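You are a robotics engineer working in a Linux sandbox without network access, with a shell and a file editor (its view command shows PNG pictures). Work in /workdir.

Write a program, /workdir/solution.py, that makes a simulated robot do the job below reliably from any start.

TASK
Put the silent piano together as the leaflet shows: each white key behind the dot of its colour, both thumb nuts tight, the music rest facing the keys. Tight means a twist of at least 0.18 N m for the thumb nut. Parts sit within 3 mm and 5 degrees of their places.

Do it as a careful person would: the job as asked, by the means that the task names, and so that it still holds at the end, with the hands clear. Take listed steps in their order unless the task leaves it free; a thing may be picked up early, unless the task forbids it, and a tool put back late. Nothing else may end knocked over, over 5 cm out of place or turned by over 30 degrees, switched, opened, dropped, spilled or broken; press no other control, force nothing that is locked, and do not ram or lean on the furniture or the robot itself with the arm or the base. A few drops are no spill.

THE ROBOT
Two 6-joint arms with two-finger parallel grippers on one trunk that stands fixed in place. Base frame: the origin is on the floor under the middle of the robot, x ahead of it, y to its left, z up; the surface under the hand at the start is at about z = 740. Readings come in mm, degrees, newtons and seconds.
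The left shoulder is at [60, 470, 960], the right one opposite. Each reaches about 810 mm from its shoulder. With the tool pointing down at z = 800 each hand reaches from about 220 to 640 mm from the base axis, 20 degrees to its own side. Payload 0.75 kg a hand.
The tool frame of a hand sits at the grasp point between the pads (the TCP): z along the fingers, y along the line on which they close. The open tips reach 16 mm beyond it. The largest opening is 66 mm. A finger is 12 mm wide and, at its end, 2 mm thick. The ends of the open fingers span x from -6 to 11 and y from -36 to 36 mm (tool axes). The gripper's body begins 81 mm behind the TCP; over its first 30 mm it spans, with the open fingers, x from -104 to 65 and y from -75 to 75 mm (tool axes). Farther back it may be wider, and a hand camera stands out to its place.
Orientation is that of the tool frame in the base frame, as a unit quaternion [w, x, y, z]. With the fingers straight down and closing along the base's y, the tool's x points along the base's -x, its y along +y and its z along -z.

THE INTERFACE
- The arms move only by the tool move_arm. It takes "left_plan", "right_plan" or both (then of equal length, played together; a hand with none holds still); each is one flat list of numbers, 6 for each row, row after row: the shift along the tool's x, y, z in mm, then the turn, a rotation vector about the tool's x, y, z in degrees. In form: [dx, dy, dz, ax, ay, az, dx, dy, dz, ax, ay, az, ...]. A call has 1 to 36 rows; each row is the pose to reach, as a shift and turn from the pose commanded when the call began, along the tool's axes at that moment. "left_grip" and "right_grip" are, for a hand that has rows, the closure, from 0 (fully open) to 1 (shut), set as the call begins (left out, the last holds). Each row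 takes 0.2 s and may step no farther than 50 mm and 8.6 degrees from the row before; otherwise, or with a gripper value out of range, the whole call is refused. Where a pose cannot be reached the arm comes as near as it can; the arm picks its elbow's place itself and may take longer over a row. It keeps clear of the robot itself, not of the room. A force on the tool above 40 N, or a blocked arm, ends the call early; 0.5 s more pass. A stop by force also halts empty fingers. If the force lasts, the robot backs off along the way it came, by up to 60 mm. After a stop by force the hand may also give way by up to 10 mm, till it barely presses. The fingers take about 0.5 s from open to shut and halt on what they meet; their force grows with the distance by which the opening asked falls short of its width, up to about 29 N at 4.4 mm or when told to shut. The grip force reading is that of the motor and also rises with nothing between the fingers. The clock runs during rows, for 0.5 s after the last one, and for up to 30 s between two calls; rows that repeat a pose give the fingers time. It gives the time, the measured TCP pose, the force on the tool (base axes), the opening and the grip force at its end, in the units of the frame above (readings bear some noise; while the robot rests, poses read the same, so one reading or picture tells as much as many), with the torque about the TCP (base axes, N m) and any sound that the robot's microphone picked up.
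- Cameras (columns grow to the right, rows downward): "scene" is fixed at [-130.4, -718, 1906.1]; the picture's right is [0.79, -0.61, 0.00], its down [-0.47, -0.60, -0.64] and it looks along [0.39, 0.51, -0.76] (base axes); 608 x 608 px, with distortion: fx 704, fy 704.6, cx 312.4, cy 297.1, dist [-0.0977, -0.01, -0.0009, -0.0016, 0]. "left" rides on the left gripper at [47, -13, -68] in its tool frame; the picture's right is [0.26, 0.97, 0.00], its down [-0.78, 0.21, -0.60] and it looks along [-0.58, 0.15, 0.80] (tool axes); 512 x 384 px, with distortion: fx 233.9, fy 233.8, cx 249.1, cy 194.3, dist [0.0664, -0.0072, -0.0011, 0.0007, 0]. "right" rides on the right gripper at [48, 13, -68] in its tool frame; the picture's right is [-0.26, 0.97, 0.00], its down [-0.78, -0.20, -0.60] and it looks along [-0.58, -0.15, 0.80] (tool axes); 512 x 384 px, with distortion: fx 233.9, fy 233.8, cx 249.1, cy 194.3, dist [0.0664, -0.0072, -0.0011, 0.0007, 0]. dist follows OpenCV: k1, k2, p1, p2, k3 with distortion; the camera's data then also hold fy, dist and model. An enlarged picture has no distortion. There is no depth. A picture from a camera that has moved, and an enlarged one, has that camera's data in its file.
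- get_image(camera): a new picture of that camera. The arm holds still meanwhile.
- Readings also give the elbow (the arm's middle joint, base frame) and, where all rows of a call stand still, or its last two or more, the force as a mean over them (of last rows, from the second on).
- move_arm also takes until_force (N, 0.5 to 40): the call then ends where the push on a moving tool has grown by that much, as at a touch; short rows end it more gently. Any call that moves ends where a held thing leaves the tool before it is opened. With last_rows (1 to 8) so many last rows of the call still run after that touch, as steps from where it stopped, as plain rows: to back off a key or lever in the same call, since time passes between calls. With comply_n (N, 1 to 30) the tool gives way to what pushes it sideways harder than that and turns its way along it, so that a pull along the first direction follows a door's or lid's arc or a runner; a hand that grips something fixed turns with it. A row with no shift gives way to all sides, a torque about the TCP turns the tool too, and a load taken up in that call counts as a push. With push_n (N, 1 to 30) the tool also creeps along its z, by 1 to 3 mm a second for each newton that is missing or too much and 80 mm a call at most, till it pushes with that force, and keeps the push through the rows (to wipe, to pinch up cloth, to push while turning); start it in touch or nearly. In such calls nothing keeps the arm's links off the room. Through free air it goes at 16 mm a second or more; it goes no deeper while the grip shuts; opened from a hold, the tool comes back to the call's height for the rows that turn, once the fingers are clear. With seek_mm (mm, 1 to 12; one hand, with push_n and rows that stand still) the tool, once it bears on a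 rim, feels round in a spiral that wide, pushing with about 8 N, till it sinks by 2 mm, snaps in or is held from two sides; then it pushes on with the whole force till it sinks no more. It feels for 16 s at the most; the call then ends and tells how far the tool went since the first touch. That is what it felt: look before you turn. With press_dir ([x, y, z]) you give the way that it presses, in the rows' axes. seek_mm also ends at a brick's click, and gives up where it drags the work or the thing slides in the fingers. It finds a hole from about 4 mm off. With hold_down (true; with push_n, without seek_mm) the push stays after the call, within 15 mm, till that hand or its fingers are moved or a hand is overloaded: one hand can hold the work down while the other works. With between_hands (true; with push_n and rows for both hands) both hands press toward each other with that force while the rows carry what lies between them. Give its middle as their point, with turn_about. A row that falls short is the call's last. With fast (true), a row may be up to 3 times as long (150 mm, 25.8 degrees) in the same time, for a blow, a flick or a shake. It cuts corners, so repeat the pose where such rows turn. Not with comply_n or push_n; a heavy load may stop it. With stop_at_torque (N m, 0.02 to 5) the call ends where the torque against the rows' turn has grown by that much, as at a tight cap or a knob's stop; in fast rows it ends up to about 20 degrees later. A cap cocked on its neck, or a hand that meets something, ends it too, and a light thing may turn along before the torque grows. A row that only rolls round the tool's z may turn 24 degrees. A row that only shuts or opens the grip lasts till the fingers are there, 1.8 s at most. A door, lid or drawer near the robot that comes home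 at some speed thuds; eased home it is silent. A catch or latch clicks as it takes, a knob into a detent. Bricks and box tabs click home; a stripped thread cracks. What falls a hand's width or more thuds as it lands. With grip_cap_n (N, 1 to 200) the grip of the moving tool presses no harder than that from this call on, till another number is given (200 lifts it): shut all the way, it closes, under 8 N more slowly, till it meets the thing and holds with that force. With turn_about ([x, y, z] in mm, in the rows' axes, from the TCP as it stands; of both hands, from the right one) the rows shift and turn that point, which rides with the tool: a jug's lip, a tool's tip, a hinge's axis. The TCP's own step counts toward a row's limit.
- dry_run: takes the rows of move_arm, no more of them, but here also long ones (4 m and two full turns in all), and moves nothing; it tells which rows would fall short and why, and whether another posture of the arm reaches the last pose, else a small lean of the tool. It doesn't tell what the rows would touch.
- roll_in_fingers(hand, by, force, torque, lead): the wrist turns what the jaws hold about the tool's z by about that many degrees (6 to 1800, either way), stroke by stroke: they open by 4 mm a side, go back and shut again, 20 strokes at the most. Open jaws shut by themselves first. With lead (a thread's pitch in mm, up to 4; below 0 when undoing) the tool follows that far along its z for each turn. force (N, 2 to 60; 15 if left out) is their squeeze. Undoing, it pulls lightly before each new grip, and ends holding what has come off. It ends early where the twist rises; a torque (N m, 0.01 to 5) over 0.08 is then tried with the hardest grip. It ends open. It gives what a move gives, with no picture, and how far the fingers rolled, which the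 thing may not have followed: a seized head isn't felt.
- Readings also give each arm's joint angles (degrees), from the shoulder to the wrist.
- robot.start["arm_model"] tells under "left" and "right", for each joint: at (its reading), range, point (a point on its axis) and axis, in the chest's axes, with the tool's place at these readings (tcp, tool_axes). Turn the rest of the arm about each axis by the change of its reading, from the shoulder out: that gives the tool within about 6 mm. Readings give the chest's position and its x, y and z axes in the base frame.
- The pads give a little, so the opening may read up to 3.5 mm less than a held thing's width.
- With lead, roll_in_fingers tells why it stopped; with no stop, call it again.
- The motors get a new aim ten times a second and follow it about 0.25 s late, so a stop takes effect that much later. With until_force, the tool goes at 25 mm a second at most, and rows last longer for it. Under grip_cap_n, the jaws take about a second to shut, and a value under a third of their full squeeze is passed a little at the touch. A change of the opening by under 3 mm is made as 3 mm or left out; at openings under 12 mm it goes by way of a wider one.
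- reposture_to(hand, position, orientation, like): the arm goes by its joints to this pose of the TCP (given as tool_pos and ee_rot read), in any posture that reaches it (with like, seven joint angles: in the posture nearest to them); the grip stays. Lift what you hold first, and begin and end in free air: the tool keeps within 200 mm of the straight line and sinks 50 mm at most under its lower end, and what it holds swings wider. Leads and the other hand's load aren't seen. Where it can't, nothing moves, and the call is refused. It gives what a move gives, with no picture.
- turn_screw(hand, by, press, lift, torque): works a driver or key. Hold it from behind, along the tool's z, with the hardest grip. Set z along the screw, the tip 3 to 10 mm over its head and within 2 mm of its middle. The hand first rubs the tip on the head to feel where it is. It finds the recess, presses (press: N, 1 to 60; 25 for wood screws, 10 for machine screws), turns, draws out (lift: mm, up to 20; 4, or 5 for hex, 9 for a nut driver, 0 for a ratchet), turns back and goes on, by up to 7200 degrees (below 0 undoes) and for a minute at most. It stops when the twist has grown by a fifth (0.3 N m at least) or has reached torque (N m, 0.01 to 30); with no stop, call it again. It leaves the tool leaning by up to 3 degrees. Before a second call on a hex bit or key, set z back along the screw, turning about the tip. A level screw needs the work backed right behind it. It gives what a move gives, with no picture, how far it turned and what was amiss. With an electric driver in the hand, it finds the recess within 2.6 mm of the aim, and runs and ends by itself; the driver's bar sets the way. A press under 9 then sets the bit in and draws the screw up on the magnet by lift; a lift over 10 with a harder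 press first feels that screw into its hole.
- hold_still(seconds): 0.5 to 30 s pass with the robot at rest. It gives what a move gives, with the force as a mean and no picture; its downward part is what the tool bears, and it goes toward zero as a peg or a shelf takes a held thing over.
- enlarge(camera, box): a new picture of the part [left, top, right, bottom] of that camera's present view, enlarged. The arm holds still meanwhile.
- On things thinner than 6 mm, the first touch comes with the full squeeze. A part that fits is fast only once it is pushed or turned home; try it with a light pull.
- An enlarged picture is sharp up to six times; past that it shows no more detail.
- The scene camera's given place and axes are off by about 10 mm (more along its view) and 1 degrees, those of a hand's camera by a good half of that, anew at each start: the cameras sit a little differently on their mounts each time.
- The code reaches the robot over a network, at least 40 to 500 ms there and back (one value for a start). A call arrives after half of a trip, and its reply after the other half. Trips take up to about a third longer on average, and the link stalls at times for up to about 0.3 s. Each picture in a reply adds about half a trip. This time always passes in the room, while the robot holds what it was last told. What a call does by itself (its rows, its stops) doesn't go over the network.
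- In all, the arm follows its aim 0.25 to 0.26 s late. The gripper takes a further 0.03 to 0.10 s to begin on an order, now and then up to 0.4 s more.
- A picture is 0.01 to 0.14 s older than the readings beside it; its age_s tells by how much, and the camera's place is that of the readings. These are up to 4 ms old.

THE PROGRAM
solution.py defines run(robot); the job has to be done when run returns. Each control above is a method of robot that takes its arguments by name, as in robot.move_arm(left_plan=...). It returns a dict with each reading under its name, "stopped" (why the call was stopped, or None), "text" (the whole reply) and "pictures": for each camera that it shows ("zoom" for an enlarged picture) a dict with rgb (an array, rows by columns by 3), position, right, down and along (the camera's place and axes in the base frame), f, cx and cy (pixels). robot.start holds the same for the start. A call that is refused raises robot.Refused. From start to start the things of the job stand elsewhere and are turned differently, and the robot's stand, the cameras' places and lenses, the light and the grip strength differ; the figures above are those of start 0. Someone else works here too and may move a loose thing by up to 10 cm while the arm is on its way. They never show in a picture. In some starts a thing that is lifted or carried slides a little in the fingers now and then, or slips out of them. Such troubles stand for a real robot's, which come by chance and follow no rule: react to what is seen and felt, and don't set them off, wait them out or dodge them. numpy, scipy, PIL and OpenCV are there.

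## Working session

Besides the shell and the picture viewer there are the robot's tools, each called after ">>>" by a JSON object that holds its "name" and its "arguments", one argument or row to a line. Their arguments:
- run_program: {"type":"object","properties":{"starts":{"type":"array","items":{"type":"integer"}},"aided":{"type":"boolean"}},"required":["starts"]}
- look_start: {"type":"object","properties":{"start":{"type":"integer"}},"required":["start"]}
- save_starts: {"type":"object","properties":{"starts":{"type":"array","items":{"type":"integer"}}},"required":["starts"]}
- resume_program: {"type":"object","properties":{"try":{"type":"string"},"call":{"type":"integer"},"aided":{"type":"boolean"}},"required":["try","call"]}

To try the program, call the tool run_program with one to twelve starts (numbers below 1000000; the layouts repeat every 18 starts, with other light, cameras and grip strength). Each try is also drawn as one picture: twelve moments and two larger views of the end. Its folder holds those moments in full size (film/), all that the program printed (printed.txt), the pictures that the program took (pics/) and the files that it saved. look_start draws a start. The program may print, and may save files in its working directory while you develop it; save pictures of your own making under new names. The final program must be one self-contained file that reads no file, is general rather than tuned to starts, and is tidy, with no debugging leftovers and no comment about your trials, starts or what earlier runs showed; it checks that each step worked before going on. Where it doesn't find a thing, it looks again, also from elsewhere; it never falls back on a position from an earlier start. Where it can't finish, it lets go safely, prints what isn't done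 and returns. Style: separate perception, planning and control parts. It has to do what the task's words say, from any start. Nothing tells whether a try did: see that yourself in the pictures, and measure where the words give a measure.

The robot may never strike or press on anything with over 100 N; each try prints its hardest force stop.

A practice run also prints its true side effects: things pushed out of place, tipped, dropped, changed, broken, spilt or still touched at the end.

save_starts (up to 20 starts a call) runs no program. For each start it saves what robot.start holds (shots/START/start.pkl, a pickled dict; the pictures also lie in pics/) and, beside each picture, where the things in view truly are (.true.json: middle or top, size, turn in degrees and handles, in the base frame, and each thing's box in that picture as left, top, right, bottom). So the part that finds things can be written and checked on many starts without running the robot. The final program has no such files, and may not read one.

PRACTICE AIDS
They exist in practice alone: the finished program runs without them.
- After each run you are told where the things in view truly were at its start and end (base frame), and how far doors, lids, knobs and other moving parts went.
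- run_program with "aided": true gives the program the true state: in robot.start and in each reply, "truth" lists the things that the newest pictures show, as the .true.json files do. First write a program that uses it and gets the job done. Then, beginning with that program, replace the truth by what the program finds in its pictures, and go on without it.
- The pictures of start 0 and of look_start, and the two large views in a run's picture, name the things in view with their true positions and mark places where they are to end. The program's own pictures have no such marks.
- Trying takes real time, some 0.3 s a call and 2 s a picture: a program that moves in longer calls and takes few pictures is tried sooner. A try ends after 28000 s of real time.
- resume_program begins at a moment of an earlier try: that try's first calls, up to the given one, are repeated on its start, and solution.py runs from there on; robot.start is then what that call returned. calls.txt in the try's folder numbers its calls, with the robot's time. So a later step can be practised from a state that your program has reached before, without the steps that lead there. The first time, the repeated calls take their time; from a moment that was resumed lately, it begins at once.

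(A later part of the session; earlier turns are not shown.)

```bash
cd /workdir; cat src/c_fit.py
```

```text
# ======================================================================
# Perception: pictures, and finding a shape in one
# ======================================================================

def tone(rgb):
    """Colour as two log ratios and a log brightness, each scaled by how much it tells."""
    logs = np.log(np.maximum(rgb, 0) + np.float32(10))
    r, g, b = logs[..., 0], logs[..., 1], logs[..., 2]
    return np.stack([(r - b) * 0.8, (2 * g - r - b) * 0.7, (r + g + b) * 0.2], axis=-1)


def table_colour(rgb):
    """The colour of the lit table top in a raw picture, or None if little of it shows."""
    pixels = cv2.blur(np.asarray(rgb, np.float32), (5, 5))[::4, ::4].reshape(-1, 3)
    tones = tone(pixels)
    pixels = pixels[(tones[:, 0] < -0.1) & (np.abs(tones[:, 1]) < 0.15) & (tones[:, 2] > 2.5)]
    if len(pixels) < 600:
        return None
    return np.median(pixels[pixels.sum(1) >= np.percentile(pixels.sum(1), 40)], axis=0)


class Picture:
    """An undistorted picture from a hand's camera; `pose` takes camera axes to the base frame."""

    LOOKS = {TABLE: [COLOURS[TABLE] * k for k in (0.55, 0.8, 1.1)],
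             IVORY: [COLOURS[IVORY] * k for k in (0.8, 1.05)],
             WOOD: [COLOURS[WOOD] * k for k in (0.6, 0.8, 1.05)],
             EBONY: [COLOURS[EBONY] * k for k in (0.45, 0.8, 1.3, 2.0)],
             WALNUT: [COLOURS[WALNUT] * k for k in (0.6, 0.85, 1.1)] + [(122, 108, 98)],
             FELT: [COLOURS[FELT] * k for k in (0.75, 1.05)],
             BRASS: [(95, 78, 32), (135, 112, 48), (185, 155, 70), (225, 205, 125), (235, 225, 170)]}

    def __init__(self, data, hand, q, opening, gain):
        self.hand, self.q, self.opening = hand, q, opening
        self.rgb = np.asarray(data["rgb"], np.float32) * np.float32(gain)
        self.smooth = cv2.GaussianBlur(self.rgb, (0, 0), 0.8)
        self.f = float(data["f"])
        self.centre = np.array([data["cx"], data["cy"]], float)
        self.height, self.width = self.rgb.shape[:2]
        self.pose = self.blind = self._odds = None

    def place(self, chain, margin):
        """Take the camera's pose from the arm's kinematics and blank out the fingers."""
        self.pose = chain.camera(self.q)
        mask = np.zeros((self.height, self.width), np.uint8)
        for corners in finger_corners(self.opening) + carriage_corners(self.opening):
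            pixels = self.project(apply(inverse(chain.camera_in_tool()), corners))
            cv2.fillConvexPoly(mask, cv2.convexHull(np.clip(pixels, -9000, 9000).astype(np.int32)), 1)
        self.blind = cv2.dilate(mask, np.ones((2 * margin + 1,) * 2, np.uint8)) > 0
        self._odds = None

    def odds(self):
        """For each material a map of how much a pixel looks like it: +1 to -1, and 0 where hidden."""
        if self._odds is None:
            tones = tone(self.smooth)
            a, b, c = np.moveaxis(tones, 2, 0).copy()
            squares = [np.min([(a - x) ** 2 + (b - y) ** 2 + (c - z) ** 2 for x, y, z in tone(np.float32(looks))], axis=0)
                       for looks in self.LOOKS.values()]
            self._odds = np.clip(1.9 - 10 * np.sqrt(squares), -1, 1) * ~self.blind
            self._odds[:, [0, -1]] = self._odds[:, :, [0, -1]] = 0
        return self._odds

    def table_only(self):
        """A light copy that only tells where the table shows."""
        light = copy(self)
        light.rgb, light.smooth, light._odds = None, None, np.float16(self.odds()[:TABLE + 1])
        return light

    def project(self, points):
        """Pixels of points given in the camera's axes."""
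        return points[..., :2] / np.maximum(points[..., 2:], 1e-3) * self.f + self.centre

    def pixels_of(self, points):
        return self.project(apply(inverse(self.pose), points))

    def rays(self, pixels):
        """Directions in the base frame, scaled to unit depth."""
        flat = (pixels - self.centre) / self.f
        return np.concatenate([flat, np.ones_like(flat[..., :1])], axis=-1) @ self.pose[:3, :3].T

    def cells(self, pixels):
        """Row and column of the nearest pixel in the picture."""
        return (np.clip(pixels[..., 1] + 0.5, 0, self.height - 1).astype(np.intp),
                np.clip(pixels[..., 0] + 0.5, 0, self.width - 1).astype(np.intp))

    def shows(self, pixels, border=2):
        v, u = self.cells(pixels)
        return (u >= border) & (v >= border) & (u < self.width - border) & (v < self.height - border) & ~self.blind[v, u]

    def sample(self, pixels):
        pixels = pixels.astype(np.float32)
        return cv2.remap(self.smooth, pixels[..., 0], pixels[..., 1], cv2.INTER_LINEAR, borderMode=cv2.BORDER_REPLICATE)


def cast(bodies, origin, directions):
    """First hit of rays on (shape, pose) bodies: depth, material, upward part of the normal, body."""
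    count = len(directions)
    depth, material = np.full(count, np.inf), np.full(count, TABLE)
    upward, owner = np.ones(count), np.full(count, -1)
    for index, (shape, T) in enumerate(bodies):
        o, d = apply(inverse(T), origin), directions @ T[:3, :3]
        near, far = slabs(o - shape.middle, d.T, shape.extent)
        rays = np.nonzero((near.max(0) < far.min(0)) & (far.min(0) > 0) & (near.max(0) < depth))[0]
        d = d[rays].T
        for solid in shape.solids if len(rays) else ():
            so, sd = apply(solid.from_part, o), solid.from_part[:3, :3] @ d
            near, far = slabs(so, sd, solid.half)
            if solid.round:
                a, b = np.maximum((sd[:2] ** 2).sum(0), 1e-18), so[:2] @ sd[:2]
                root = np.sqrt(np.maximum(b * b - a * (so[:2] @ so[:2] - solid.half[0] ** 2), 0))
                near[:2], far[:2] = (-b - root) / a, (-b + root) / a
            enter = near.max(0)
            hit = np.nonzero((enter < far.min(0)) & (enter > 0) & (enter < depth[rays]))[0]
            if len(hit):
                face, which = near[:, hit].argmax(0), rays[hit]
                depth[which], material[which], owner[which] = enter[hit], solid.material, index
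                upward[which] = (T[2, :3] @ solid.frame[:3, :3])[face] * -np.sign(sd[face, hit])
    return depth, material, upward, owner


def slabs(origin, directions, half):
    """Where rays enter and leave the three slabs of a box."""
    inverted = 1 / np.where(np.abs(directions) < 1e-9, 1e-9, directions)
    a, b = (-half - origin)[:, None] * inverted, (half - origin)[:, None] * inverted
    return np.minimum(a, b), np.maximum(a, b)


class Template:
    """Spots on top of a shape and on the table around it, each with the material it should show."""

    COUNT = 240

    def __init__(self, shape):
        step = np.clip(shape.extent[:2].min() / 50, 1.0, 2.5)
        xs, ys = (np.arange(shape.low[i] - 12, shape.high[i] + 12, step) for i in (0, 1))
        plan, sky = grid(xs, ys), 1e4
        depth, material, _, _ = cast([(shape, np.eye(4))], sky * UP, np.c_[plan / sky, -np.ones(len(plan))])
        height = np.where(material == TABLE, 0.6 * min(shape.high[2], 15.0), sky - depth)
        labels, rng = material.reshape(len(xs), len(ys)), np.random.default_rng(0)
        pools = {}
        for kind in range(BRASS + 1):
            inside = cv2.distanceTransform((labels == kind).astype(np.uint8), cv2.DIST_L2, 3).ravel() * step
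            pool = np.nonzero((inside > 6) & (inside < 10) if kind == TABLE else inside > 3)[0]
            if len(pool):
                pools[kind] = pool
        self.materials = np.resize(list(pools), self.COUNT).astype(np.int32)
        wall = (height > 80) & (material == WOOD)
        if wall.any():
            pools[WOOD] = np.r_[pools[WOOD], np.repeat(np.nonzero(wall)[0], 8)]
        chosen = np.array([rng.choice(pools[kind]) for kind in self.materials])
        levels = height[chosen] * np.where(wall[chosen], rng.uniform(0.1, 0.95, self.COUNT), 1.0)
        self.points = np.c_[plan[chosen], levels].astype(np.float32)
        self.around_origin = [kind for kind, pool in pools.items() if np.linalg.norm(plan[pool], axis=1).min() < 22]
        self.step = np.clip(shape.extent[:2].min() / 4, 3.0, 8.0)
        self.yaws = np.arange(0.0, 360.0, 3.0 if shape.extent.max() > 30 else 360.0)

    def score(self, picture, poses, count=COUNT):
        """How well the first `count` spots agree with the picture, for each pose."""
        lens = np.c_[[picture.f, 0, 0], [0, picture.f, 0], np.r_[picture.centre + 0.5, 1]] @ inverse(picture.pose)[:3]
        spots = np.c_[self.points[:count], np.ones(count, np.float32)].T
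        u, v, depth = np.tensordot(lens, poses, (1, -2)).astype(np.float32) @ spots
        scale = 1 / np.maximum(depth, 1)
        rows = np.clip(v * scale, 0, picture.height - 1).astype(np.int32) + picture.height * self.materials[:count]
        return picture.odds().take(rows * picture.width + np.clip(u * scale, 0, picture.width - 1).astype(np.int32)).mean(-1)

    def support(self, picture, T):
        """For each of the shape's own materials, the share of its spots in view and how well they agree."""
        pixels = picture.pixels_of(apply(T, self.points))
        shown, odds = picture.shows(pixels), picture.odds()[(self.materials, *picture.cells(pixels))]
        groups = [self.materials == kind for kind in set(self.materials) - {TABLE}]
        return (np.array([shown[group].mean() for group in groups]),
                min((odds[shown & group].mean() for group in groups if (shown & group).sum() > 9), default=0.0))

    def polish(self, picture, T, spread, rounds=7):
        """Climb to the best pose within `spread` by sampling ever closer around the best samples."""
        rng, mean, scatter = np.random.default_rng(0), np.zeros(6), 1.5 * spread
        stiffness = np.linalg.inv(spread + 1e-6 * np.eye(6))
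        for _ in range(rounds):
            moves = rng.multivariate_normal(mean, scatter, 300, check_valid="ignore")
            scores = self.score(picture, T @ from_vector(moves)) - 0.002 * ((moves @ stiffness) * moves).sum(1)
            best = moves[np.argsort(-scores)[:30]]
            mean, scatter = best.mean(0), np.cov(best.T) + 0.1 * scatter
        return T @ from_vector(mean)

    def candidates(self, picture, level, wanted, limit):
        """The best distinct poses, lying at height `level`, at places for which `wanted` holds."""
        xs, ys = np.arange(170, 860, self.step), np.arange(-760, 760, self.step)
        places = grid(xs, ys, [level])
        odds = picture.odds()[(slice(None), *picture.cells(picture.pixels_of(places + 14 * UP)))]
        likely, near = np.ones(len(places), bool), np.ones((int(40 / self.step) | 1,) * 2, np.uint8)
        for kind in self.around_origin:
            likely &= cv2.dilate((odds[kind] > 0.3).reshape(len(xs), len(ys)).astype(np.uint8), near).ravel() > 0
        places, turns = places[likely][wanted(places[likely])], np.stack([turn("z", yaw) for yaw in self.yaws])
        kept = [np.zeros((0, 4, 4))]
        for start in range(0, len(places), 100):
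            poses = (turns + pose(places[start:start + 100])[:, None] - np.eye(4)).reshape(-1, 4, 4)
            kept.append(poses[self.score(picture, poses, 15) > 0.1])
        poses = np.concatenate(kept)
        poses = poses[np.argsort(-self.score(picture, poses, 48))[:1500]]
        scores, found = self.score(picture, poses), []
        while len(found) < limit and len(poses) and scores.max() > 0.18:
            best = poses[scores.argmax()]
            found.append(best)
            apart = np.linalg.norm(poses[:, :3, 3] - best[:3, 3], axis=1) > 20
            scores[~apart & (poses[:, :3, 0] @ best[:3, 0] > 0)] = -1
        return found


class Edges:
    """The points of one body's edges that a picture should show, with the colours on both sides."""

    def __init__(self, picture, shape, T, others):
        to_camera = inverse(picture.pose) @ T
        points = apply(to_camera, shape.points)
        pixels = picture.project(points)
        along = picture.project(points + 0.05 * shape.tangents @ to_camera[:3, :3].T) - pixels
        normals = unit(along[:, ::-1] * [1, -1])
        scale = picture.f / np.maximum(points[:, 2], 1.0)
        keep = (np.arange(len(points)) % 2 == 0) | (scale > 1.8)
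        keep &= (points[:, 2] > 20) & picture.shows(pixels + 3 * normals) & picture.shows(pixels - 3 * normals)
        ids = np.nonzero(keep & (np.linalg.norm(along, axis=1) > 0.02 * scale) & (shape.sizes * scale > 5))[0]
        probes = pixels[ids, None] + np.array([-2.5, -0.4, 0.4, 2.5])[:, None] * normals[ids, None]
        hits = cast([(shape, T)] + others, picture.pose[:3, 3], picture.rays(probes).reshape(-1, 3))
        depth, material, upward, owner = (values.reshape(-1, 4) for values in hits)
        ahead, slack = points[ids, 2, None] - depth[:, 1:3], 0.5 + 3.0 / scale[ids, None]
        seen = (ahead < slack).all(1) & ((np.abs(ahead) < slack) & (owner[:, 1:3] == 0)).any(1)
        colours = COLOURS[material] * (0.5 + 0.5 * np.clip(upward, 0, 1))[..., None]
        for shiny in (EBONY, BRASS):
            tops = (material == shiny) & (upward > 0.8) & (owner == 0)
            if tops[:, ::3].sum() > 8:
                colours[tops] = np.median(picture.smooth[picture.cells(probes[:, ::3][tops[:, ::3]])], axis=0)
        steps = np.linalg.norm(np.diff(tone(colours), axis=1), axis=2)
        plain = np.maximum(steps[:, 0], steps[:, 2]) < 0.45 * steps[:, 1]
        across = unit(np.cross(shape.tangents[ids], shape.points[ids] - inverse(to_camera)[:3, 3]))
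        jut = (shape.outward[ids] * across).sum(1)
        good = seen & plain & (steps[:, 1] > 0.2) & (material != UNKNOWN).all(1) & (material[:, 1:3] != EBONY).any(1)
        crease, sharp = material[:, 1] == material[:, 2], shape.bevels[ids] < 0.7
        good &= np.where(crease, sharp & (scale[ids] < 1.5), sharp | (np.abs(jut) >= 1))
        inset = across * (np.sign(jut) * np.maximum(np.abs(jut) - 1, 0) * shape.bevels[ids])[:, None]
        self.picture, self.ids = picture, ids[good]
        self.points, self.normals = shape.points[self.ids] - inset[good], normals[self.ids]
        self.colours, self.across = colours[good][:, 1:3], across[good]
        self.slack = np.clip(shape.plays[self.ids] * scale[self.ids], 1.0, 5.0)
        self.found = self.targets = None

    def weights(self):
        """How much each channel of tone counts: hue tells little in the dark, and brightness little in shadows."""
        hue = np.clip((self.colours.mean(2).min(1) - 15) / 50, 0.1, 1.0)
        hue_step = hue * np.linalg.norm(np.diff(tone(self.colours), axis=1)[:, 0, :2], axis=1)
        return np.c_[hue, hue, np.maximum(1 / (1 + (hue_step / 0.4) ** 2), 0.4)]

    def search(self, T, reach):
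        """Find each point's edge within `reach` pixels, or a little more than its slack, of where the pose puts it."""
        picture, side = self.picture, 4
        pixels = picture.pixels_of(apply(T, self.points))
        reach = np.maximum(reach, 1.5 * self.slack)[:, None]
        steps = np.arange(-round(2 * reach.max()) - side, round(2 * reach.max()) + side + 1) * 0.5
        probes = pixels[:, None] + steps[:, None] * self.normals[:, None]
        profile = picture.sample(probes)
        weights = self.weights()[:, None]
        tones, wanted = tone(profile) * weights, tone(self.colours) * weights
        before, after, step = tones[:, :-2 * side], tones[:, 2 * side:], wanted[:, 1] - wanted[:, 0]
        amount = ((after - before) * step[:, None]).sum(2) / (step ** 2).sum(1)[:, None]
        likeness = (unit(after - before) * unit(step)[:, None]).sum(2)
        oddness = np.minimum(np.linalg.norm(before - wanted[:, :1], axis=2), 1.0) \
            + np.minimum(np.linalg.norm(after - wanted[:, 1:], axis=2), 1.0)
        slope = ((profile[:, side + 1:-side + 1] - profile[:, side - 1:-side - 1])
                 * unit(profile[:, 2 * side:] - profile[:, :-2 * side])).sum(2)
        peak = np.zeros_like(slope, bool)
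        peak[:, 1:-1] = (slope[:, 1:-1] >= slope[:, :-2]) & (slope[:, 1:-1] > slope[:, 2:]) & (slope[:, 1:-1] > 1.5)
        shown = picture.shows(probes, 1)
        usable = peak & (amount > 0.3) & (likeness > 0.6) & shown[:, :-2 * side] & shown[:, 2 * side:]
        usable &= np.abs(steps[side:-side]) < reach
        score = np.minimum(amount, 1.0) - 0.7 * oddness - 0.4 * np.abs(steps[side:-side]) / reach
        best = np.clip(np.where(usable, score, -9).argmax(1), 1, slope.shape[1] - 2)
        rows = np.arange(len(best))
        a, b, c = slope[rows, best - 1], slope[rows, best], slope[rows, best + 1]
        offset = steps[best + side] + 0.25 * (a - c) / np.minimum(a - 2 * b + c, -1e-6)
        self.found = usable[rows, best]
        self.targets = (pixels + offset[:, None] * self.normals)[self.found]

    def misses(self, T):
        """How far (pixels) each found edge lies from where the pose puts it, and how that changes with it."""
        to_camera = inverse(self.picture.pose) @ T
        points, normals = self.points[self.found], self.normals[self.found]
        seen = apply(to_camera, points)
        misses = ((self.picture.project(seen) - self.targets) * normals).sum(1)
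        slopes = np.c_[normals, -(normals * seen[:, :2]).sum(1) / seen[:, 2]] * self.picture.f / seen[:, 2:]
        slopes = slopes @ to_camera[:3, :3]
        return misses, np.c_[slopes, np.cross(points, slopes) * np.radians(1)]


class Fit:
    """A shape moved from a guess onto its edges in a picture, as far as `spread` lets it."""

    def __init__(self, picture, shape, guess, spread, others, start=None, reaches=(5.0, 3.0, 1.5)):
        self.pose, self.spread = guess if start is None else start, spread
        self.share, self.count, self.pinned = 0.0, 0, False
        stiffness = np.linalg.inv(spread)
        for reach in reaches:
            self.edges = Edges(picture, shape, self.pose, others)
            if len(self.edges.ids) < 10:
                return
            self.edges.search(self.pose, reach)
            slack = self.edges.slack[self.edges.found]
            for width in np.geomspace(reach / 2, max(reach / 5, 0.5), 5):
                misses, slopes = self.edges.misses(self.pose)
                weights = 0.5 / slack ** 2 / (1 + (misses / np.maximum(width, slack / 2)) ** 2) ** 1.5
                self.information, self.gradient = slopes.T @ (slopes * weights[:, None]), slopes.T @ (weights * misses)
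                self.spread = np.linalg.inv(self.information + stiffness)
                step = -self.spread @ (self.gradient + stiffness @ to_vector(inverse(guess) @ self.pose))
                self.pose = self.pose @ from_vector(step)
                self.gradient = self.gradient + self.information @ step
        on_edge = np.zeros(len(self.edges.ids), bool)
        on_edge[self.edges.found] = np.abs(misses) < slack
        groups = [on_edge[np.abs(self.edges.across[:, axis]) > 0.5] for axis in (0, 1)]
        self.count, self.pinned = int(on_edge.sum()), min(group.sum() for group in groups) >= 5
        self.share = min([on_edge.mean()] + [group.mean() + 0.15 for group in groups if len(group) >= 8])

    def merit(self):
        return self.count * self.share

    def doubt(self):
        """The standard deviation (mm) of the place, sideways."""
        return np.sqrt(np.linalg.eigvalsh(self.spread[:2, :2])[-1])


def dot_colour(picture, T):
    """Which dot a white key at about this pose carries; None if its head doesn't show."""
    pixels = picture.pixels_of(apply(T, grid(np.arange(-10.0, 11), DOT_Y + np.arange(-8.0, 9), [KEY_HEIGHT])))
    if not picture.shows(pixels).all():
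        return None
    tones = tone(picture.smooth[picture.cells(pixels)])
    hues = tones[:, :2] - np.median(tones[tones[:, 2] >= np.percentile(tones[:, 2], 85), :2], axis=0)
    hues = hues[(np.linalg.norm(hues, axis=1) > 0.09) & (np.linalg.norm(tones - tone(COLOURS[TABLE]), axis=1) > 0.1)]
    if len(hues) < 60:
        return None
    votes = np.bincount((unit(hues) @ unit(tone(COLOURS[DOT:])[:, :2]).T).argmax(1), minlength=8)
    return int(votes.argmax()) if votes.max() > 0.5 * len(hues) else None
```

```bash
cd /workdir; cat src/d_scene.py
```

```text
# ======================================================================
# Perception: calibrating the arms, and keeping track of the parts
# ======================================================================

class Calibration:
    """Finds the arms' errors from repeated sightings of parts that lie still on the table."""

    PRIOR = np.array([0.5, 0.5, 0.5, 1.4, 1.6, 2.0, 4.0, 5.0, 4.0, 0.4, 0.4, 0.4, 2.0, 2.0, 2.5, 0.3, 0.5, 0.1])
    MODEL_ERROR = spread_of(0.3, 0.3, 0.5, 0.2, 0.2, 0.1)
    PLANAR = [0, 1, 5]

    def __init__(self, chains):
        self.chains, self.landmarks, self.sightings = chains, [], []
        self.covariance = np.diag(np.tile(self.PRIOR, 2) ** 2)

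    def new_landmark(self, T):
        self.landmarks.append(level(T))
        self.covariance = np.pad(self.covariance, (0, 3))
        self.covariance[-3:, -3:] = spread_of(30, 30, 10)
        return len(self.landmarks) - 1

    def add(self, picture, landmark, fit):
        values, axes = np.linalg.eigh(fit.information)
        values = np.maximum(values, 1e-6)
        noise = axes @ np.diag(1 / values) @ axes.T + self.MODEL_ERROR
        seen = inverse(picture.pose) @ fit.pose
        offset = axes @ (axes.T @ fit.gradient / values)
        self.sightings.append((picture.hand, picture.q, landmark, seen, np.linalg.inv(np.linalg.cholesky(noise)), offset))

    def slopes(self, hand, q, T, landmark=None):
        """How a thing at T seems to move, in its own axes, with each unknown."""
        chain, first = self.chains[hand], 18 * HANDS.index(hand)
        slopes = np.zeros((6, len(self.covariance)))
        slopes[:, first:first + 18] = -adjoint(inverse(T) @ chain.camera(q)) @ chain.sensitivity(q)
        if landmark is not None:
            slopes[self.PLANAR, 36 + 3 * landmark + np.arange(3)] = 1
        return slopes

    def spread(self, hand, q, T, landmark=None):
        slopes = self.slopes(hand, q, T, landmark)
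        return slopes @ self.covariance @ slopes.T

    def doubt(self, hand):
        """The standard deviation (mm) of a camera's place on its hand, the worst way."""
        first = 18 * HANDS.index(hand) + 6
        return np.sqrt(np.linalg.eigvalsh(self.covariance[first:first + 3, first:first + 3])[-1])

    def solve(self):
        stiffness = np.r_[np.tile(self.PRIOR, 2), np.full(3 * len(self.landmarks), 50.0)] ** -2
        for round_ in range(4):
            errors = np.concatenate([self.chains[hand].errors for hand in HANDS])
            normal, pull = np.diag(stiffness), stiffness * np.pad(errors, (0, len(stiffness) - 36))
            for hand, q, landmark, seen, root, offset in self.sightings:
                T = self.landmarks[landmark]
                miss = root @ (to_vector(inverse(self.chains[hand].camera(q) @ seen) @ T) + offset)
                slopes = root @ self.slopes(hand, q, T, landmark)
                weight = 1 / (1 + miss @ miss / 12) if round_ else 1.0
                normal += weight * slopes.T @ slopes
                pull += weight * slopes.T @ miss
            self.covariance = np.linalg.inv(normal)
            step = -self.covariance @ pull
            for hand, change in zip(HANDS, step[:36].reshape(2, 18)):
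                self.chains[hand].errors += change
            for index, (x, y, yaw) in enumerate(step[36:].reshape(-1, 3)):
                self.landmarks[index] = self.landmarks[index] @ shift(x, y) @ turn("z", yaw)


class Part:
    """A thing of the kit. `pose` is None while it is not known where it is."""

    def __init__(self, name, kind, shape, grasps=(), note=None):
        self.name, self.kind, self.note, self.shape, self.template = name, kind, note, shape, Template(shape)
        self.grasps = [grasp for grasp in grasps if not shape.contains(apply(grasp.hold, hand_points(grasp.opening)[1]), 4).any()]
        self.failures, self.relays, self.misses = Counter(), 0, 0
        self.pose = self.last_pose = self.landmark = None
        self.holder = self.grasp = self.in_hand = self.seat = self.stud = None

    def loose(self):
        return self.pose is not None and not (self.holder or self.seat or self.stud)

    def flat(self):
        """Whether it stands on the table the right way up."""
        return lean_of(self.pose) < 4 and abs(self.pose[2, 3] - TABLE_Z) < 5

    def lose(self):
        self.last_pose = self.last_pose if self.pose is None else self.pose
        self.pose = self.holder = None

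    def covers(self, points, margin=0.0):
        """Which points lie over the part, seen from above."""
        local = apply(inverse(self.pose), points) - self.shape.middle
        return (np.abs(local[..., :2]) < self.shape.extent[:2] + margin).all(-1)


class TableMap:
    """Where the table top is, and what stands tall behind the bed (the leaflet)."""

    CELL = 5.0
    XS, YS = np.arange(100.0, 1000.0, CELL), np.arange(-850.0, 850.0, CELL)
    CELLS = grid(XS, YS, [TABLE_Z])

    def __init__(self, pictures, scene):
        bare = np.zeros(len(self.CELLS), bool)
        for picture in pictures:
            picture.pose = scene.chains[picture.hand].camera(picture.q)
            bare |= (picture.odds()[TABLE][picture.cells(picture.pixels_of(self.CELLS))] > 0.5) \
                & (np.linalg.norm(self.CELLS - picture.pose[:3, 3], axis=1) < 750)
        bare = cv2.morphologyEx(self.image(bare), cv2.MORPH_OPEN, np.ones((3, 3), np.uint8))
        parts = self.image(np.any([part.covers(self.CELLS, 18) for part in scene.parts if part.pose is not None], axis=0))
        _, labels = cv2.connectedComponents(bare | parts)
        patch = np.isin(labels, labels[parts > 0])
        top = np.zeros_like(bare)
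        cv2.fillConvexPoly(top, cv2.convexHull(cv2.findNonZero(bare * patch)), 1)
        self.inland = self.CELL * (cv2.distanceTransform(top, cv2.DIST_L2, 3) - cv2.distanceTransform(1 - top, cv2.DIST_L2, 3))
        behind = self.CELLS - scene.bed.pose[:3, 3]
        unexplained = self.image((behind[:, 0] > 130) & (np.abs(behind[:, 1]) < 380)) & (1 - (bare | parts))
        tall = cv2.morphologyEx(unexplained, cv2.MORPH_OPEN, np.ones((9, 9), np.uint8))
        self.heights = np.minimum(5 * self.CELL * cv2.distanceTransform(tall, cv2.DIST_L2, 3), 450)

    def image(self, cells):
        return cells.reshape(len(self.XS), len(self.YS)).astype(np.uint8)

    def from_edge(self, points):
        """How far inside the table's edge points lie."""
        i = np.clip((points[..., 0] - self.XS[0]) / self.CELL + 0.5, 0, len(self.XS) - 1).astype(int)
        j = np.clip((points[..., 1] - self.YS[0]) / self.CELL + 0.5, 0, len(self.YS) - 1).astype(int)
        return self.inland[i, j]


class Scene:
    """What is known of the table and the parts on it."""

    AT_REST = spread_of(2.0, 2.0, 0.7, 0.25, 0.25, 1.0)
    NUDGED = spread_of(7.0, 7.0, 0.7, 0.25, 0.25, 4.0)
    ROUGH = spread_of(3.0, 4.0, 0.1, 0.1, 0.1, 2.0)
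    IN_FINGERS = spread_of(3.0, 1.0, 2.5, 1.0, 4.0, 1.0)
    SLIPS = (shift(), turn("y", 6), turn("y", -6), shift(x=5), shift(x=-5), shift(z=4), turn("y", 14), turn("y", -14))
    ON_PINS = spread_of(0.3, 0.3, 3.0, 1.5, 0.5, 0.15)
    ON_STUD = spread_of(0.5, 0.5, 1.0, 0.3, 0.3, 0.1)
    PERCHED = spread_of(3.0, 3.0, 3.0, 3.0, 3.0, 2.0)

    def __init__(self, chains):
        self.chains, self.calibration, self.table = chains, Calibration(chains), None
        self.bed = Part("key bed", "bed", bed_shape())
        self.parts = [self.bed]
        self.parts += [Part(f"{name} key", "white", white_key_shape(note), white_key_grasps(note), note)
                       for note, name in enumerate(DOT_NAMES)]
        self.parts += [Part("black key", "black", black_key_shape(), black_key_grasps()) for _ in BLACK_PINS]
        self.parts += [Part("key rail", "rail", rail_shape(), rail_grasps())]
        self.parts += [Part("thumb nut", "nut", nut_shape(), nut_grasps()) for _ in range(2)]
        self.parts += [Part("music rest", "rest", rest_shape(), rest_grasps())]
        self.seats, self.hints = seats_on_bed(), []

    def missing(self):
        return [part for part in self.parts if part.pose is None]

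    def held(self):
        return next((part for part in self.parts if part.holder), None)

    def open_seats(self, part):
        taken = [other.seat or other.stud for other in self.parts]
        return [seat for seat in self.seats if (seat.kind, seat.note) == (part.kind, part.note) and seat not in taken]

    def bodies(self, without=None):
        return [(part.shape, part.pose) for part in self.parts
                if part is not without and part.pose is not None and part.seat is None]

    def obstacles(self):
        """What the hands have to keep clear of; a lost part counts as lying where it was."""
        places = ((part, part.last_pose if part.pose is None else part.pose) for part in self.parts)
        return [(part, T) for part, T in places if T is not None and not (part.holder or part.seat)]

    def join(self, part, seat):
        """Count a part as seated: from now on it is a piece of the bed's shape."""
        part.seat, part.stud = seat, None
        self.bed.shape = Shape(bed_shape().solids + [solid.moved(other.seat.pose, other.seat.play) for other in self.parts
                                                     if other.seat for solid in other.shape.solids])
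        self.bed.template = Template(self.bed.shape)

    # ----- from afar -----

    def track(self, picture, part, spread):
        """Fit a part near where it is thought to be. Returns the fit if it is good, and
        whether the picture shows that the part is gone."""
        if part.template.support(picture, part.pose)[0].max() < 0.3:
            return None, False
        blur = np.sqrt(spread[0, 0] + spread[1, 1] + 4 * spread[5, 5])
        start = part.template.polish(picture, part.pose, spread) if blur > 4 else None
        fit = Fit(picture, part.shape, part.pose, spread, self.bodies(part), start)
        shown, agreement = part.template.support(picture, fit.pose)
        if fit.share > 0.55 and agreement > 0.2:
            return fit, False
        return None, shown.mean() > 0.5 and len(fit.edges.ids) > 25 and fit.share < 0.35 and agreement < 0

    def explained(self, model, T):
        """Whether a part at T would lie largely where known parts are."""
        spots = apply(T, model.template.points[model.template.materials != TABLE])
        return sum(part.covers(spots, 3).mean() for part in self.parts if part.loose()) > 0.35

    def next_hint(self):
        """The corners of the likeliest thing that was glimpsed and is still unexplained."""
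        kinds = [part.kind for part in self.missing()]
        self.hints = [(count, model, T) for count, model, T in self.hints if model.kind in kinds and not self.explained(model, T)]
        if not self.hints:
            return None
        _, model, T = max(self.hints, key=lambda hint: hint[0])
        self.hints = [hint for hint in self.hints if gap(hint[2], T)[0] > 25]
        return apply(T, model.shape.middle + model.shape.extent * grid((-1, 0, 1), (-1, 0, 1), (-1, 1)))

    def likelihood(self, points):
        """How likely a missing part is to lie at each point: near where it was, else around the bed."""
        centre = (self.bed.last_pose if self.bed.pose is None else self.bed.pose)[:3, 3]
        odds = np.exp(-(((points - centre) / (330, 650, np.inf)) ** 2).sum(1))
        for part in self.missing():
            if part.last_pose is not None:
                odds += 30 * np.exp(-(((points - apply(part.last_pose, part.shape.middle)) / (120, 120, np.inf)) ** 2).sum(1))
        return odds

    def still_open(self, picture, points):
        """How much doubt a picture leaves about what lies at each point."""
        pixels = picture.pixels_of(points)
        shown = picture.shows(pixels, 12) & (np.linalg.norm(points - picture.pose[:3, 3], axis=1) < 500)
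        busy = cv2.blur(np.float32(picture.odds()[IVORY:].max(0) > 0.3), (17, 17))[picture.cells(pixels)] > 0.15
        known = np.any([part.covers(points, 15) for part in self.parts if part.loose()] or [shown & False], axis=0)
        return np.where(shown, np.where(busy & ~known, 0.65, 0.2), 1.0)

    def discover(self, picture, kind):
        """Look all over a picture for the missing parts of a kind; yields each with its fit.

        What looks right but isn't shown well enough is noted as a hint for the next view.
        """
        missing = [part for part in self.missing() if part.kind == kind]
        known = [part for part in self.parts if part.loose()]

        def free(places):
            near = np.linalg.norm(places - picture.pose[:3, 3], axis=1) < 620
            return near & ~np.any([part.covers(places) for part in known] or [~near], axis=0)

        model = self.parts[2] if kind == "white" else missing[0]
        for guess in model.template.candidates(picture, TABLE_Z, free, len(missing) + 2):
            waiting = [part for part in missing if part.pose is None]
            if not waiting or self.explained(model, guess):
                continue
            spread = self.ROUGH + self.calibration.spread(picture.hand, picture.q, guess)
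            start = model.template.polish(picture, guess, spread)
            note = dot_colour(picture, start) if kind == "white" else None
            part = next((part for part in waiting if part.note == note), None)
            fit = Fit(picture, (part or model).shape, guess, 4 * spread, self.bodies(part), start)
            shown, agreement = (part or model).template.support(picture, fit.pose)
            if part and fit.pinned and fit.share > 0.58 and agreement > 0.3 and shown.min() > 0.3 and shown.mean() > 0.45:
                part.pose = fit.pose
                yield part, fit
            elif fit.count > 30 and fit.share > 0.4 and agreement > 0.5:
                self.hints.append((fit.count, model, fit.pose))

    def study(self, picture):
        """Use a picture of the untouched table to calibrate the arms and to find the parts."""
        calibration = self.calibration
        for kinds in (("bed",), STEPS):
            self.place(picture)
            for part in [part for part in self.parts if part.kind in kinds and part.pose is not None]:
                spread = calibration.spread(picture.hand, picture.q, part.pose, part.landmark)
                fit, gone = self.track(picture, part, 2 * spread + self.AT_REST / 4)
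                if fit:
                    calibration.add(picture, part.landmark, fit)
                elif gone:
                    part.lose()
            for kind in kinds:
                if any(part.kind == kind for part in self.missing()) and (kind == "bed" or self.bed.pose is not None):
                    for part, fit in self.discover(picture, kind):
                        part.landmark = calibration.new_landmark(fit.pose)
                        calibration.add(picture, part.landmark, fit)
            calibration.solve()
        self.place(picture)

    def place(self, picture):
        """Bring the parts and a picture's camera up to date with the calibration."""
        for part in self.parts:
            if part.pose is not None:
                part.pose = self.calibration.landmarks[part.landmark]
        picture.place(self.chains[picture.hand], int(4 + 3 * self.calibration.doubt(picture.hand)))

    def review(self, picture):
        """Use a picture, once the arms are calibrated, to see what has moved and what was missing."""
        for part in [part for part in self.parts if part.loose() and part.flat()]:
            fit, gone = self.track(picture, part, self.AT_REST)
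            if gone:
                part.lose()
            elif fit and fit.pinned:
                part.pose = level(fit.pose)
        for kind in ("bed",) + STEPS:
            if any(part.kind == kind for part in self.missing()):
                list(self.discover(picture, kind))

    # ----- from close by -----

    def refit(self, picture, part, guess, spread, start=None):
        fit = Fit(picture, part.shape, guess, spread, self.bodies(part), start, (8.0, 4.0, 2.0, 1.5))
        return fit if fit.count >= 25 and fit.share > 0.5 else None

    def confirm(self, picture, part):
        """Sharpen the pose of a part that lies still; it is lost if it isn't there."""
        guess, spreads = (level(part.pose), (self.AT_REST, self.NUDGED)) if part.flat() else (part.pose, (self.PERCHED,) * 2)
        fit = self.refit(picture, part, guess, spreads[0]) \
            or self.refit(picture, part, guess, spreads[1], part.template.polish(picture, guess, spreads[1]))
        if fit is None:
            part.lose()
            raise Trouble(f"the {part.name} isn't where it was")
        part.pose = fit.pose

    def follow_bed(self, picture):
        """Follow the bed, which the work shifts a little, as far as a picture shows it."""
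        fit = self.refit(picture, self.bed, level(self.bed.pose), self.AT_REST)
        if fit:
            self.bed.pose = fit.pose
        elif len(Edges(picture, self.bed.shape, self.bed.pose, self.bodies(self.bed)).ids) > 70:
            self.confirm(picture, self.bed)

    def measure_hold(self, picture, part):
        """See how a part lies in the fingers; it counts as lying as before unless the picture shows otherwise."""
        tool = self.chains[part.holder].tool(picture.q)
        guess, to_part = tool @ part.in_hand, adjoint(inverse(part.in_hand) @ PAD)
        spread = to_part @ self.IN_FINGERS @ to_part.T
        fit = self.refit(picture, part, guess, spread / 12)
        for slip in self.SLIPS:
            if fit is None or fit.share < 0.88:
                other = self.refit(picture, part, guess, spread, tool @ PAD @ slip @ inverse(PAD) @ part.in_hand)
                if other and other.merit() > (1.1 * fit.merit() + 4 if fit else 30):
                    fit = other
        part.pose = guess if fit is None else fit.pose
        part.in_hand = inverse(tool) @ part.pose

    def above_seat(self, picture, part, seat):
        """How far a part that was let go stands above its seat at its highest hole; None if it isn't seen on its pins."""
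        self.follow_bed(picture)
        guess = seat.nearest(self.bed.pose, part.pose)
        fits = [self.refit(picture, part, guess, self.ON_PINS, raised(guess, share * seat.depth)) for share in (0, 0.3, 0.6)]
        if not any(fits):
            return None
        part.pose = max(filter(None, fits), key=Fit.merit).pose
        return seat.offsets(self.bed.pose, part.pose)[:, 2].max()

    def height_on_stud(self, picture, nut, height):
        """How high a nut, thought to be about `height` above its seat, rides on its stud; None if it doesn't show there."""
        nut.pose = raised(self.bed.pose @ nut.stud.pose, height)
        self.follow_bed(picture)
        nut.pose = raised(self.bed.pose @ nut.stud.pose, height)
        fit = self.refit(picture, nut, nut.pose, self.ON_STUD)
        if fit is None:
            return None
        nut.pose = fit.pose
        return nut.stud.offsets(self.bed.pose, nut.pose)[0, 2]
```

```bash
cd /workdir; cat src/e_plan.py src/f_moves.py
```

```text
# ======================================================================
# Planning: clearances, routes and views
# ======================================================================

def underside(shape):
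    """Points all over a shape's bounding box, leaving out its inside."""
    axes = [np.linspace(low, high, int((high - low) / 12) + 2) for low, high in zip(shape.low, shape.high)]
    points = grid(*axes)
    return points[np.isclose(np.abs(points - shape.middle), shape.extent).sum(1) >= 2]


class Relief:
    """The heights of everything on the table, to check clearances against."""

    ORIGIN, SIZE = np.array([100.0, -850.0]), (900, 1700)
    ARM_FOOT = ((125, 25.0), (80, 250.0))
    TRUNK_FRONT, TRUNK_HEIGHT = 178, 92.0

    def __init__(self, scene, without=(), reserved=()):
        self.table = scene.table
        heights = np.zeros(self.SIZE, np.float32)
        bodies = [(part.shape, T) for part, T in scene.obstacles() if part not in without]
        tops = [apply(T, solid.corners()) for shape, T in [*bodies, *reserved] for solid in shape.solids]
        for corners in sorted(tops, key=lambda corners: corners[:, 2].max()):
            outline = cv2.convexHull(np.round(8 * (corners[:, 1::-1] - self.ORIGIN[::-1])).astype(np.int32))
            cv2.fillConvexPoly(heights, outline, float(corners[:, 2].max() - TABLE_Z), shift=3)
        for chain in scene.chains.values():
            for radius, height in self.ARM_FOOT:
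                cv2.circle(heights, np.round(chain.shoulder[1::-1] - self.ORIGIN[::-1]).astype(int).tolist(), radius, height, -1)
        trunk = heights[:self.TRUNK_FRONT - int(self.ORIGIN[0])]
        trunk[:] = np.maximum(trunk, self.TRUNK_HEIGHT)
        if self.table is not None:
            heights = np.maximum(heights, cv2.resize(self.table.heights, self.SIZE[::-1]))
        self.near = cv2.dilate(heights, np.ones((5, 5), np.uint8))
        self.wide = cv2.dilate(heights, np.ones((15, 15), np.uint8))

    def room(self, poses, points, wide=True):
        """For each pose, how far the lowest of the points stays above what is under it."""
        world = points @ np.swapaxes(poses[..., :3, :3], -1, -2) + poses[..., None, :3, 3]
        cells = np.clip(world[..., :2] - self.ORIGIN + 0.5, 0, np.array(self.SIZE) - 1).astype(int)
        return (world[..., 2] - TABLE_Z - (self.wide if wide else self.near)[cells[..., 0], cells[..., 1]]).min(-1)

    def hand_room(self, tools, opening):
        """Height to spare under a hand that works close to things."""
        ends, others = hand_points(round(opening))
        return np.minimum(self.room(tools, ends, wide=False), self.room(tools, others) - 5)


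def straight(chain, start, goal, step=8.0):
    """Joint angles along the straight way between two tool poses."""
    distance, angle = gap(start, goal)
    count = int(max(distance / step, angle / 3)) + 1
    return chain.joints(np.stack([between(start, goal, k / count) for k in range(1, count + 1)]))


def swings(chain, start, goal):
    """Ways between two postures: first one that turns about the vertical, then the joints' own."""
    count = int(np.abs((goal - start) * (2, 2, 2, 1, 1, 1)).max() / 4) + 2
    fractions = np.linspace(0, 1, count + 1)[1:]
    A, B = chain.tool(start), chain.tool(goal)
    by_joints = goal[0] - start[0] - goal[5] + start[5]
    heading = by_joints + wrap(yaw_of(B @ turn("z", 90)) - yaw_of(A @ turn("z", 90)) - by_joints)
    wrists = [(T @ shift(z=-chain.HAND))[:3, 3] for T in (A, B)]
    ends = [pose(rotation=T[:3, :3]) for T in (A, turn("z", -heading) @ B)]
    yield chain.joints(np.stack([pose(wrists[0] + f * (wrists[1] - wrists[0])) @ turn("z", f * heading)
                                 @ between(*ends, f) @ shift(z=chain.HAND) for f in fractions]))
    yield start + fractions[:, None] * (goal - start)


def route(chain, relief, start, goal, opening, load=None):
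    """A free way from one posture to another: up, across as low as will do, and down.

    `load` is the held part, which has to stay over the table. Returns the joint angles, or None.
    """
    points = np.concatenate(hand_points(round(opening)))
    if load is not None:
        points = np.concatenate([points, apply(load.in_hand, underside(load.shape))])
    ends = [chain.tool(start), chain.tool(goal)]

    def across(a, b):
        for way in swings(chain, a, b):
            if chain.slack(way).min() > -2 and np.abs(np.diff(way, axis=0)).max() < 30:
                tools = np.stack([chain.tool(q) for q in way])
                if relief.room(tools, points).min() > 12 and (load is None or over_table(tools)):
                    return way

    def over_table(tools):
        inland = relief.table.from_edge((tools @ load.in_hand @ np.r_[load.shape.middle, 1])[:, :3])
        return inland.min() >= min(inland[0], inland[-1], 50) - 8

    lifts = [max(0.0, 18 - relief.room(T, points)) for T in ends]
    levels = [T[2, 3] + min(lift, 90.0) for T, lift in zip(ends, lifts)]
    for extra in (0, 15, 35, 60, 90, 130):
        tops = [raised(T, max(level, min(levels) + extra) - T[2, 3]) for T, level in zip(ends, levels)]
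        up, down = straight(chain, ends[0], tops[0]), straight(chain, tops[1], ends[1])
        a, b = up[-1], chain.joints(tops[1])
        if min(chain.slack(np.vstack([up, down, b]))) < -2:
            break
        stops = [[]] if extra < 60 else [[]] + [[q] for q in detours(chain, a, b)]
        for stop in stops:
            legs = [across(*leg) for leg in zip([a] + stop, stop + [b])]
            if all(leg is not None for leg in legs):
                return np.vstack([up, *legs, down])
    return None


def detours(chain, start, goal):
    """Postures beside the way between two others."""
    middles = (chain.tool(q) for q in ((start + goal) / 2, 0.8 * start + 0.2 * goal, 0.2 * start + 0.8 * goal))
    postures = [chain.joints(shift(x, 0, z) @ middle) for middle in middles
                for x, z in ((-60, 0), (60, 0), (-130, 20), (0, 80), (-100, 100))]
    return [q for q in postures if chain.slack(q) > 0]


class Views:
    """A stock of postures, high over the near half of the table, from which a hand can look."""

    def __init__(self, chain, side):
        rng = np.random.default_rng(0)
        draws = rng.uniform((220, -60, 890, -180, -10, -25), (440, 640, 1080, 180, 50, 25), (4000, 6))
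        tools = np.stack([pointing((x, side * y, z), *angles) for x, y, z, *angles in draws])
        postures = chain.joints(tools)
        usable = (chain.slack(postures) > 6) & (postures[:, 2] > 28) & (np.abs(postures[:, 3]) < 70)
        self.chain, self.postures, self.tools = chain, postures[usable], tools[usable]

    def sight(self, lens, points, farthest):
        """Which points each posture would show, through the lens of an earlier picture."""
        shown = []
        for cameras in np.array_split(self.tools @ self.chain.camera_in_tool(), 20):
            offsets = points - cameras[:, None, :3, 3]
            distances = np.linalg.norm(offsets, axis=2)
            shown.append(lens.shows(lens.project(offsets @ cameras[:, :3, :3]), 12)
                         & (distances < farthest) & (-offsets[..., 2] > 0.66 * distances))
        return np.concatenate(shown)

    def travel(self, q):
        return np.abs((self.postures - q) * (2, 2, 2, 1, 1, 1)).max(1)

    def worth(self, lens, points, interest, q):
        """How much of interest each posture would show, for the way there from `q`."""
        far, near = (self.sight(lens, points, farthest) @ np.float32(interest) for farthest in (480, 340))
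        return (far + 0.4 * near) / (1 + self.travel(q) / 1500)


# ======================================================================
# Planning: which hand takes which part how, and where it puts it
# ======================================================================

Hold = namedtuple("Hold", "hand grasp hold cost")
Pick = namedtuple("Pick", "part hand grasp cost spot")
Delivery = namedtuple("Delivery", "pose seat lift")
HOVER = 36.0
LEAST_STROKE = 60
RELAY_COST = 1.5
TRIES_PER_HOLD = 3


def strain(chain, tools, margin=3.0):
    """How hard tool poses, and those just above them, are to reach: 0 at ease, infinite out of reach."""
    q = chain.joints(np.stack([tools, raised(tools, HOVER)]))
    stretch = np.maximum(52 - q[..., 2], 0) / 20
    cramp = np.maximum(14 - np.minimum(q - chain.LOW, chain.HIGH - q)[..., [0, 1, 3, 4, 5]], 0) / 12
    cost = stretch ** 2 + (cramp ** 2).sum(-1)
    return np.where((chain.slack(q) > margin) & (q[..., 2] > 19 + 2 * margin), cost, np.inf).max(0)


def stroke_range(chain, relief, axis, hold):
    """How far (degrees) a hand that holds a nut can swing about its upright `axis`, clockwise and back."""
    limits = []
    for sign in (-1, 1):
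        angles = sign * np.arange(0.0, 330.0, 5.0)
        tools = np.stack([axis @ turn("z", angle) @ hold for angle in angles])
        q, room = chain.joints(raised(tools, 8)), relief.room(tools, hand_points(36)[1])
        good = (chain.slack(q) > 2) & (q[:, 2] > min(26, q[0, 2] - 4)) & (room > min(6, room[0] - 1))
        good[1:] &= np.abs(np.diff(q, axis=0)).max(1) < 20
        limits.append(angles[max(np.argmin(np.r_[good, False]) - 1, 0)])
    return limits


class Planner:
    """Chooses grasps and places for the scene as it stands."""

    SPOTS = np.stack([shift(x, y, TABLE_Z) @ turn("z", yaw) for x, y, yaw
                      in grid(np.arange(225.0, 620, 26), np.arange(-420.0, 421, 28), np.arange(0.0, 360, 30))])
    BESIDE_BED = np.stack([turn("z", side) @ shift(x, y) @ turn("z", yaw) for side, x, y, yaw
                           in grid((0, 180), np.arange(-160.0, 161, 20), np.arange(156.0, 200, 5), (0, 90, 180, 270))])

    def __init__(self, scene):
        self.scene, self.chains, self.relief = scene, scene.chains, Relief(scene)
        self.known_takers = {}

    def seating(self, part, hand, grasp, hold, margin=3.0):
        """The best way to seat a part that is held so, and its cost."""
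        options = [(np.inf, None)]
        for seat in self.scene.open_seats(part) if grasp.exact else ():
            goals = seat.poses(self.scene.bed.pose)
            tools = raised(goals, min(seat.depth, 12)) @ hold
            costs = strain(self.chains[hand], tools, margin) + grasp.cost
            lifts = np.maximum(2.0 - self.relief.hand_room(goals @ hold, grasp.release), 0.0)
            costs[lifts > max(seat.depth - 5 - margin, 4 - margin)] = np.inf
            if part.kind == "nut":
                steps = LEAST_STROKE // 15
                costs = np.max([np.roll(costs, step) for step in range(steps + 1)], axis=0)
                roll = self.chains[hand].joints(tools)[:, 5]
                costs = costs + np.nan_to_num(roll + 170) / 600
                costs[~(np.roll(roll, steps) > roll)] = np.inf
            best = costs.argmin()
            options.append((costs[best], Delivery(goals[best], seat, lifts[best])))
        return min(options, key=lambda option: option[0])

    def takers(self, part):
        """The hands and grasps that can seat a part, with their costs."""
        if (part.kind, part.note) not in self.known_takers:
            costs, takers = {}, []
            for hand, grasp in product(HANDS, part.grasps):
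                key = (hand, grasp.tilt if part.kind == "nut" else grasp)
                if key not in costs:
                    costs[key] = self.seating(part, hand, grasp, grasp.hold)[0]
                takers.append(Hold(hand, grasp, grasp.hold, costs[key]))
            self.known_takers[part.kind, part.note] = [taker for taker in takers if taker.cost < np.inf]
        return self.known_takers[part.kind, part.note]

    def givers(self, part):
        """The hands and grasps that can lift a part from where it lies, with their costs."""
        relief = Relief(self.scene, without=[part])
        grasps = [grasp for grasp in part.grasps if relief.hand_room(part.pose @ grasp.hold, grasp.opening) > 1]
        givers = (Hold(hand, grasp, grasp.hold, strain(self.chains[hand], part.pose @ grasp.hold) + 0.3 * grasp.cost
                       + part.failures[hand, grasp]) for hand, grasp in product(HANDS, grasps))
        return [giver for giver in givers if giver.cost < np.inf]

    def direct(self, part):
        """The best way to take a part straight to its seat."""
        seating = {(taker.hand, taker.grasp): taker.cost for taker in self.takers(part)}
        picks = [Pick(part, hand, grasp, cost + seating.get((hand, grasp), np.inf), None)
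                 for hand, grasp, _, cost in self.givers(part)]
        return min(picks, key=lambda pick: pick.cost, default=Pick(part, None, None, np.inf, None))

    def free_spots(self, part, relief):
        """Where on the table a part could lie, and what each place costs."""
        base = underside(part.shape)
        base = np.c_[base, np.ones(len(base))][base[:, 2] < 1]
        spots = self.SPOTS[::12] if part.kind == "nut" else np.concatenate([self.SPOTS, level(self.scene.bed.pose) @ self.BESIDE_BED])
        spots = spots[self.scene.table.from_edge(spots @ np.r_[part.shape.middle, 1]) > 20]
        spots = spots[self.scene.table.from_edge(base @ np.swapaxes(spots, 1, 2)).min(1) > 6]
        spots = spots[relief.room(spots, base[:, :3]) > -1]
        middles = (spots @ np.r_[part.shape.middle, 1])[:, :3]
        tight = relief.room(spots, base[:, :3] + 8 * np.sign(base[:, :3] - part.shape.middle) * (1, 1, 0)) < -1
        return spots, np.linalg.norm(middles - part.pose[:3, 3], axis=1) / 600 + 15 / self.scene.table.from_edge(middles) + 0.5 * tight

    def relay(self, part, givers, without=(), reserved=()):
        """The best spot on the table for one of the `givers` to leave a part for a hand that can seat it."""
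        relief, takers = Relief(self.scene, [part, *without], reserved), self.takers(part)
        spots, costs = self.free_spots(part, relief)
        best = Pick(part, None, None, np.inf, None)
        if not (givers and takers and len(spots)):
            return best
        give, take = (np.array([strain(self.chains[way.hand], spots @ way.hold) + way.cost for way in ways])
                      for ways in (givers, takers))

        def cheapest(ways, prices, spot, margin):
            free = (k for k in np.argsort(prices)[:np.isfinite(prices).sum()]
                    if relief.hand_room(spot @ ways[k].hold, ways[k].grasp.opening + margin) > 1)
            return next(((ways[k], prices[k]) for k in free), (None, np.inf))

        bounds = costs + give.min(0) + take.min(0)
        for index in np.argsort(bounds):
            if bounds[index] >= best.cost - 0.1:
                break
            giver, price = cheapest(givers, give[:, index], spots[index], 0)
            cost = costs[index] + price + cheapest(takers, take[:, index], spots[index], 6)[1]
            if cost < best.cost:
                best = Pick(part, giver.hand, giver.grasp, cost, spots[index])
        return best

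    def make_room(self, part):
        """The move that clears away what keeps a part from being passed on."""
        for kinds in (("nut",), ("nut", "rail"), STEPS):
            movable = [other for other in self.scene.parts if other.kind in kinds and other.loose() and other is not part]
            wish = self.relay(part, self.givers(part), movable)
            if wish.spot is not None:
                room = Shape([box(*np.c_[part.shape.low - (22, 10, 0), part.shape.high + (22, 10, 0)], UNKNOWN, False)])
                outline = apply(wish.spot, underside(room))
                for other in sorted(movable, key=lambda other: -other.covers(outline, 10).sum())[:2]:
                    pick = self.relay(other, self.givers(other), reserved=[(room, wish.spot)])
                    if pick.spot is not None and other.covers(outline, 10).any():
                        return pick
        raise Trouble(f"no hand can get the {part.name} to its place")

    def next_pick(self, parts):
        """The part to fetch next, if need be only to pass it on by way of the table."""
        parts = sorted(parts, key=lambda part: abs(part.pose[1, 3]))
        best = min(map(self.direct, parts), key=lambda pick: pick.cost)
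        for part in parts:
            toll = RELAY_COST * (1 + part.relays)
            if best.cost > min((taker.cost for taker in self.takers(part)), default=np.inf) + toll:
                pick = self.relay(part, self.givers(part))
                if pick.cost + toll < best.cost:
                    return pick
        return best if best.cost < np.inf else self.make_room(parts[0])

    def delivery(self, part):
        """Where the held part goes: to its seat if the hand can get it there, else to the table."""
        hold = inverse(part.in_hand)
        cost, delivery = self.seating(part, part.holder, part.grasp, hold, margin=0.0)
        if cost < np.inf and part.misses < TRIES_PER_HOLD:
            return delivery
        spot = self.relay(part, [Hold(part.holder, part.grasp, hold, 0.0)]).spot
        return Delivery(part.last_pose if spot is None else spot, None, 0.0)
```

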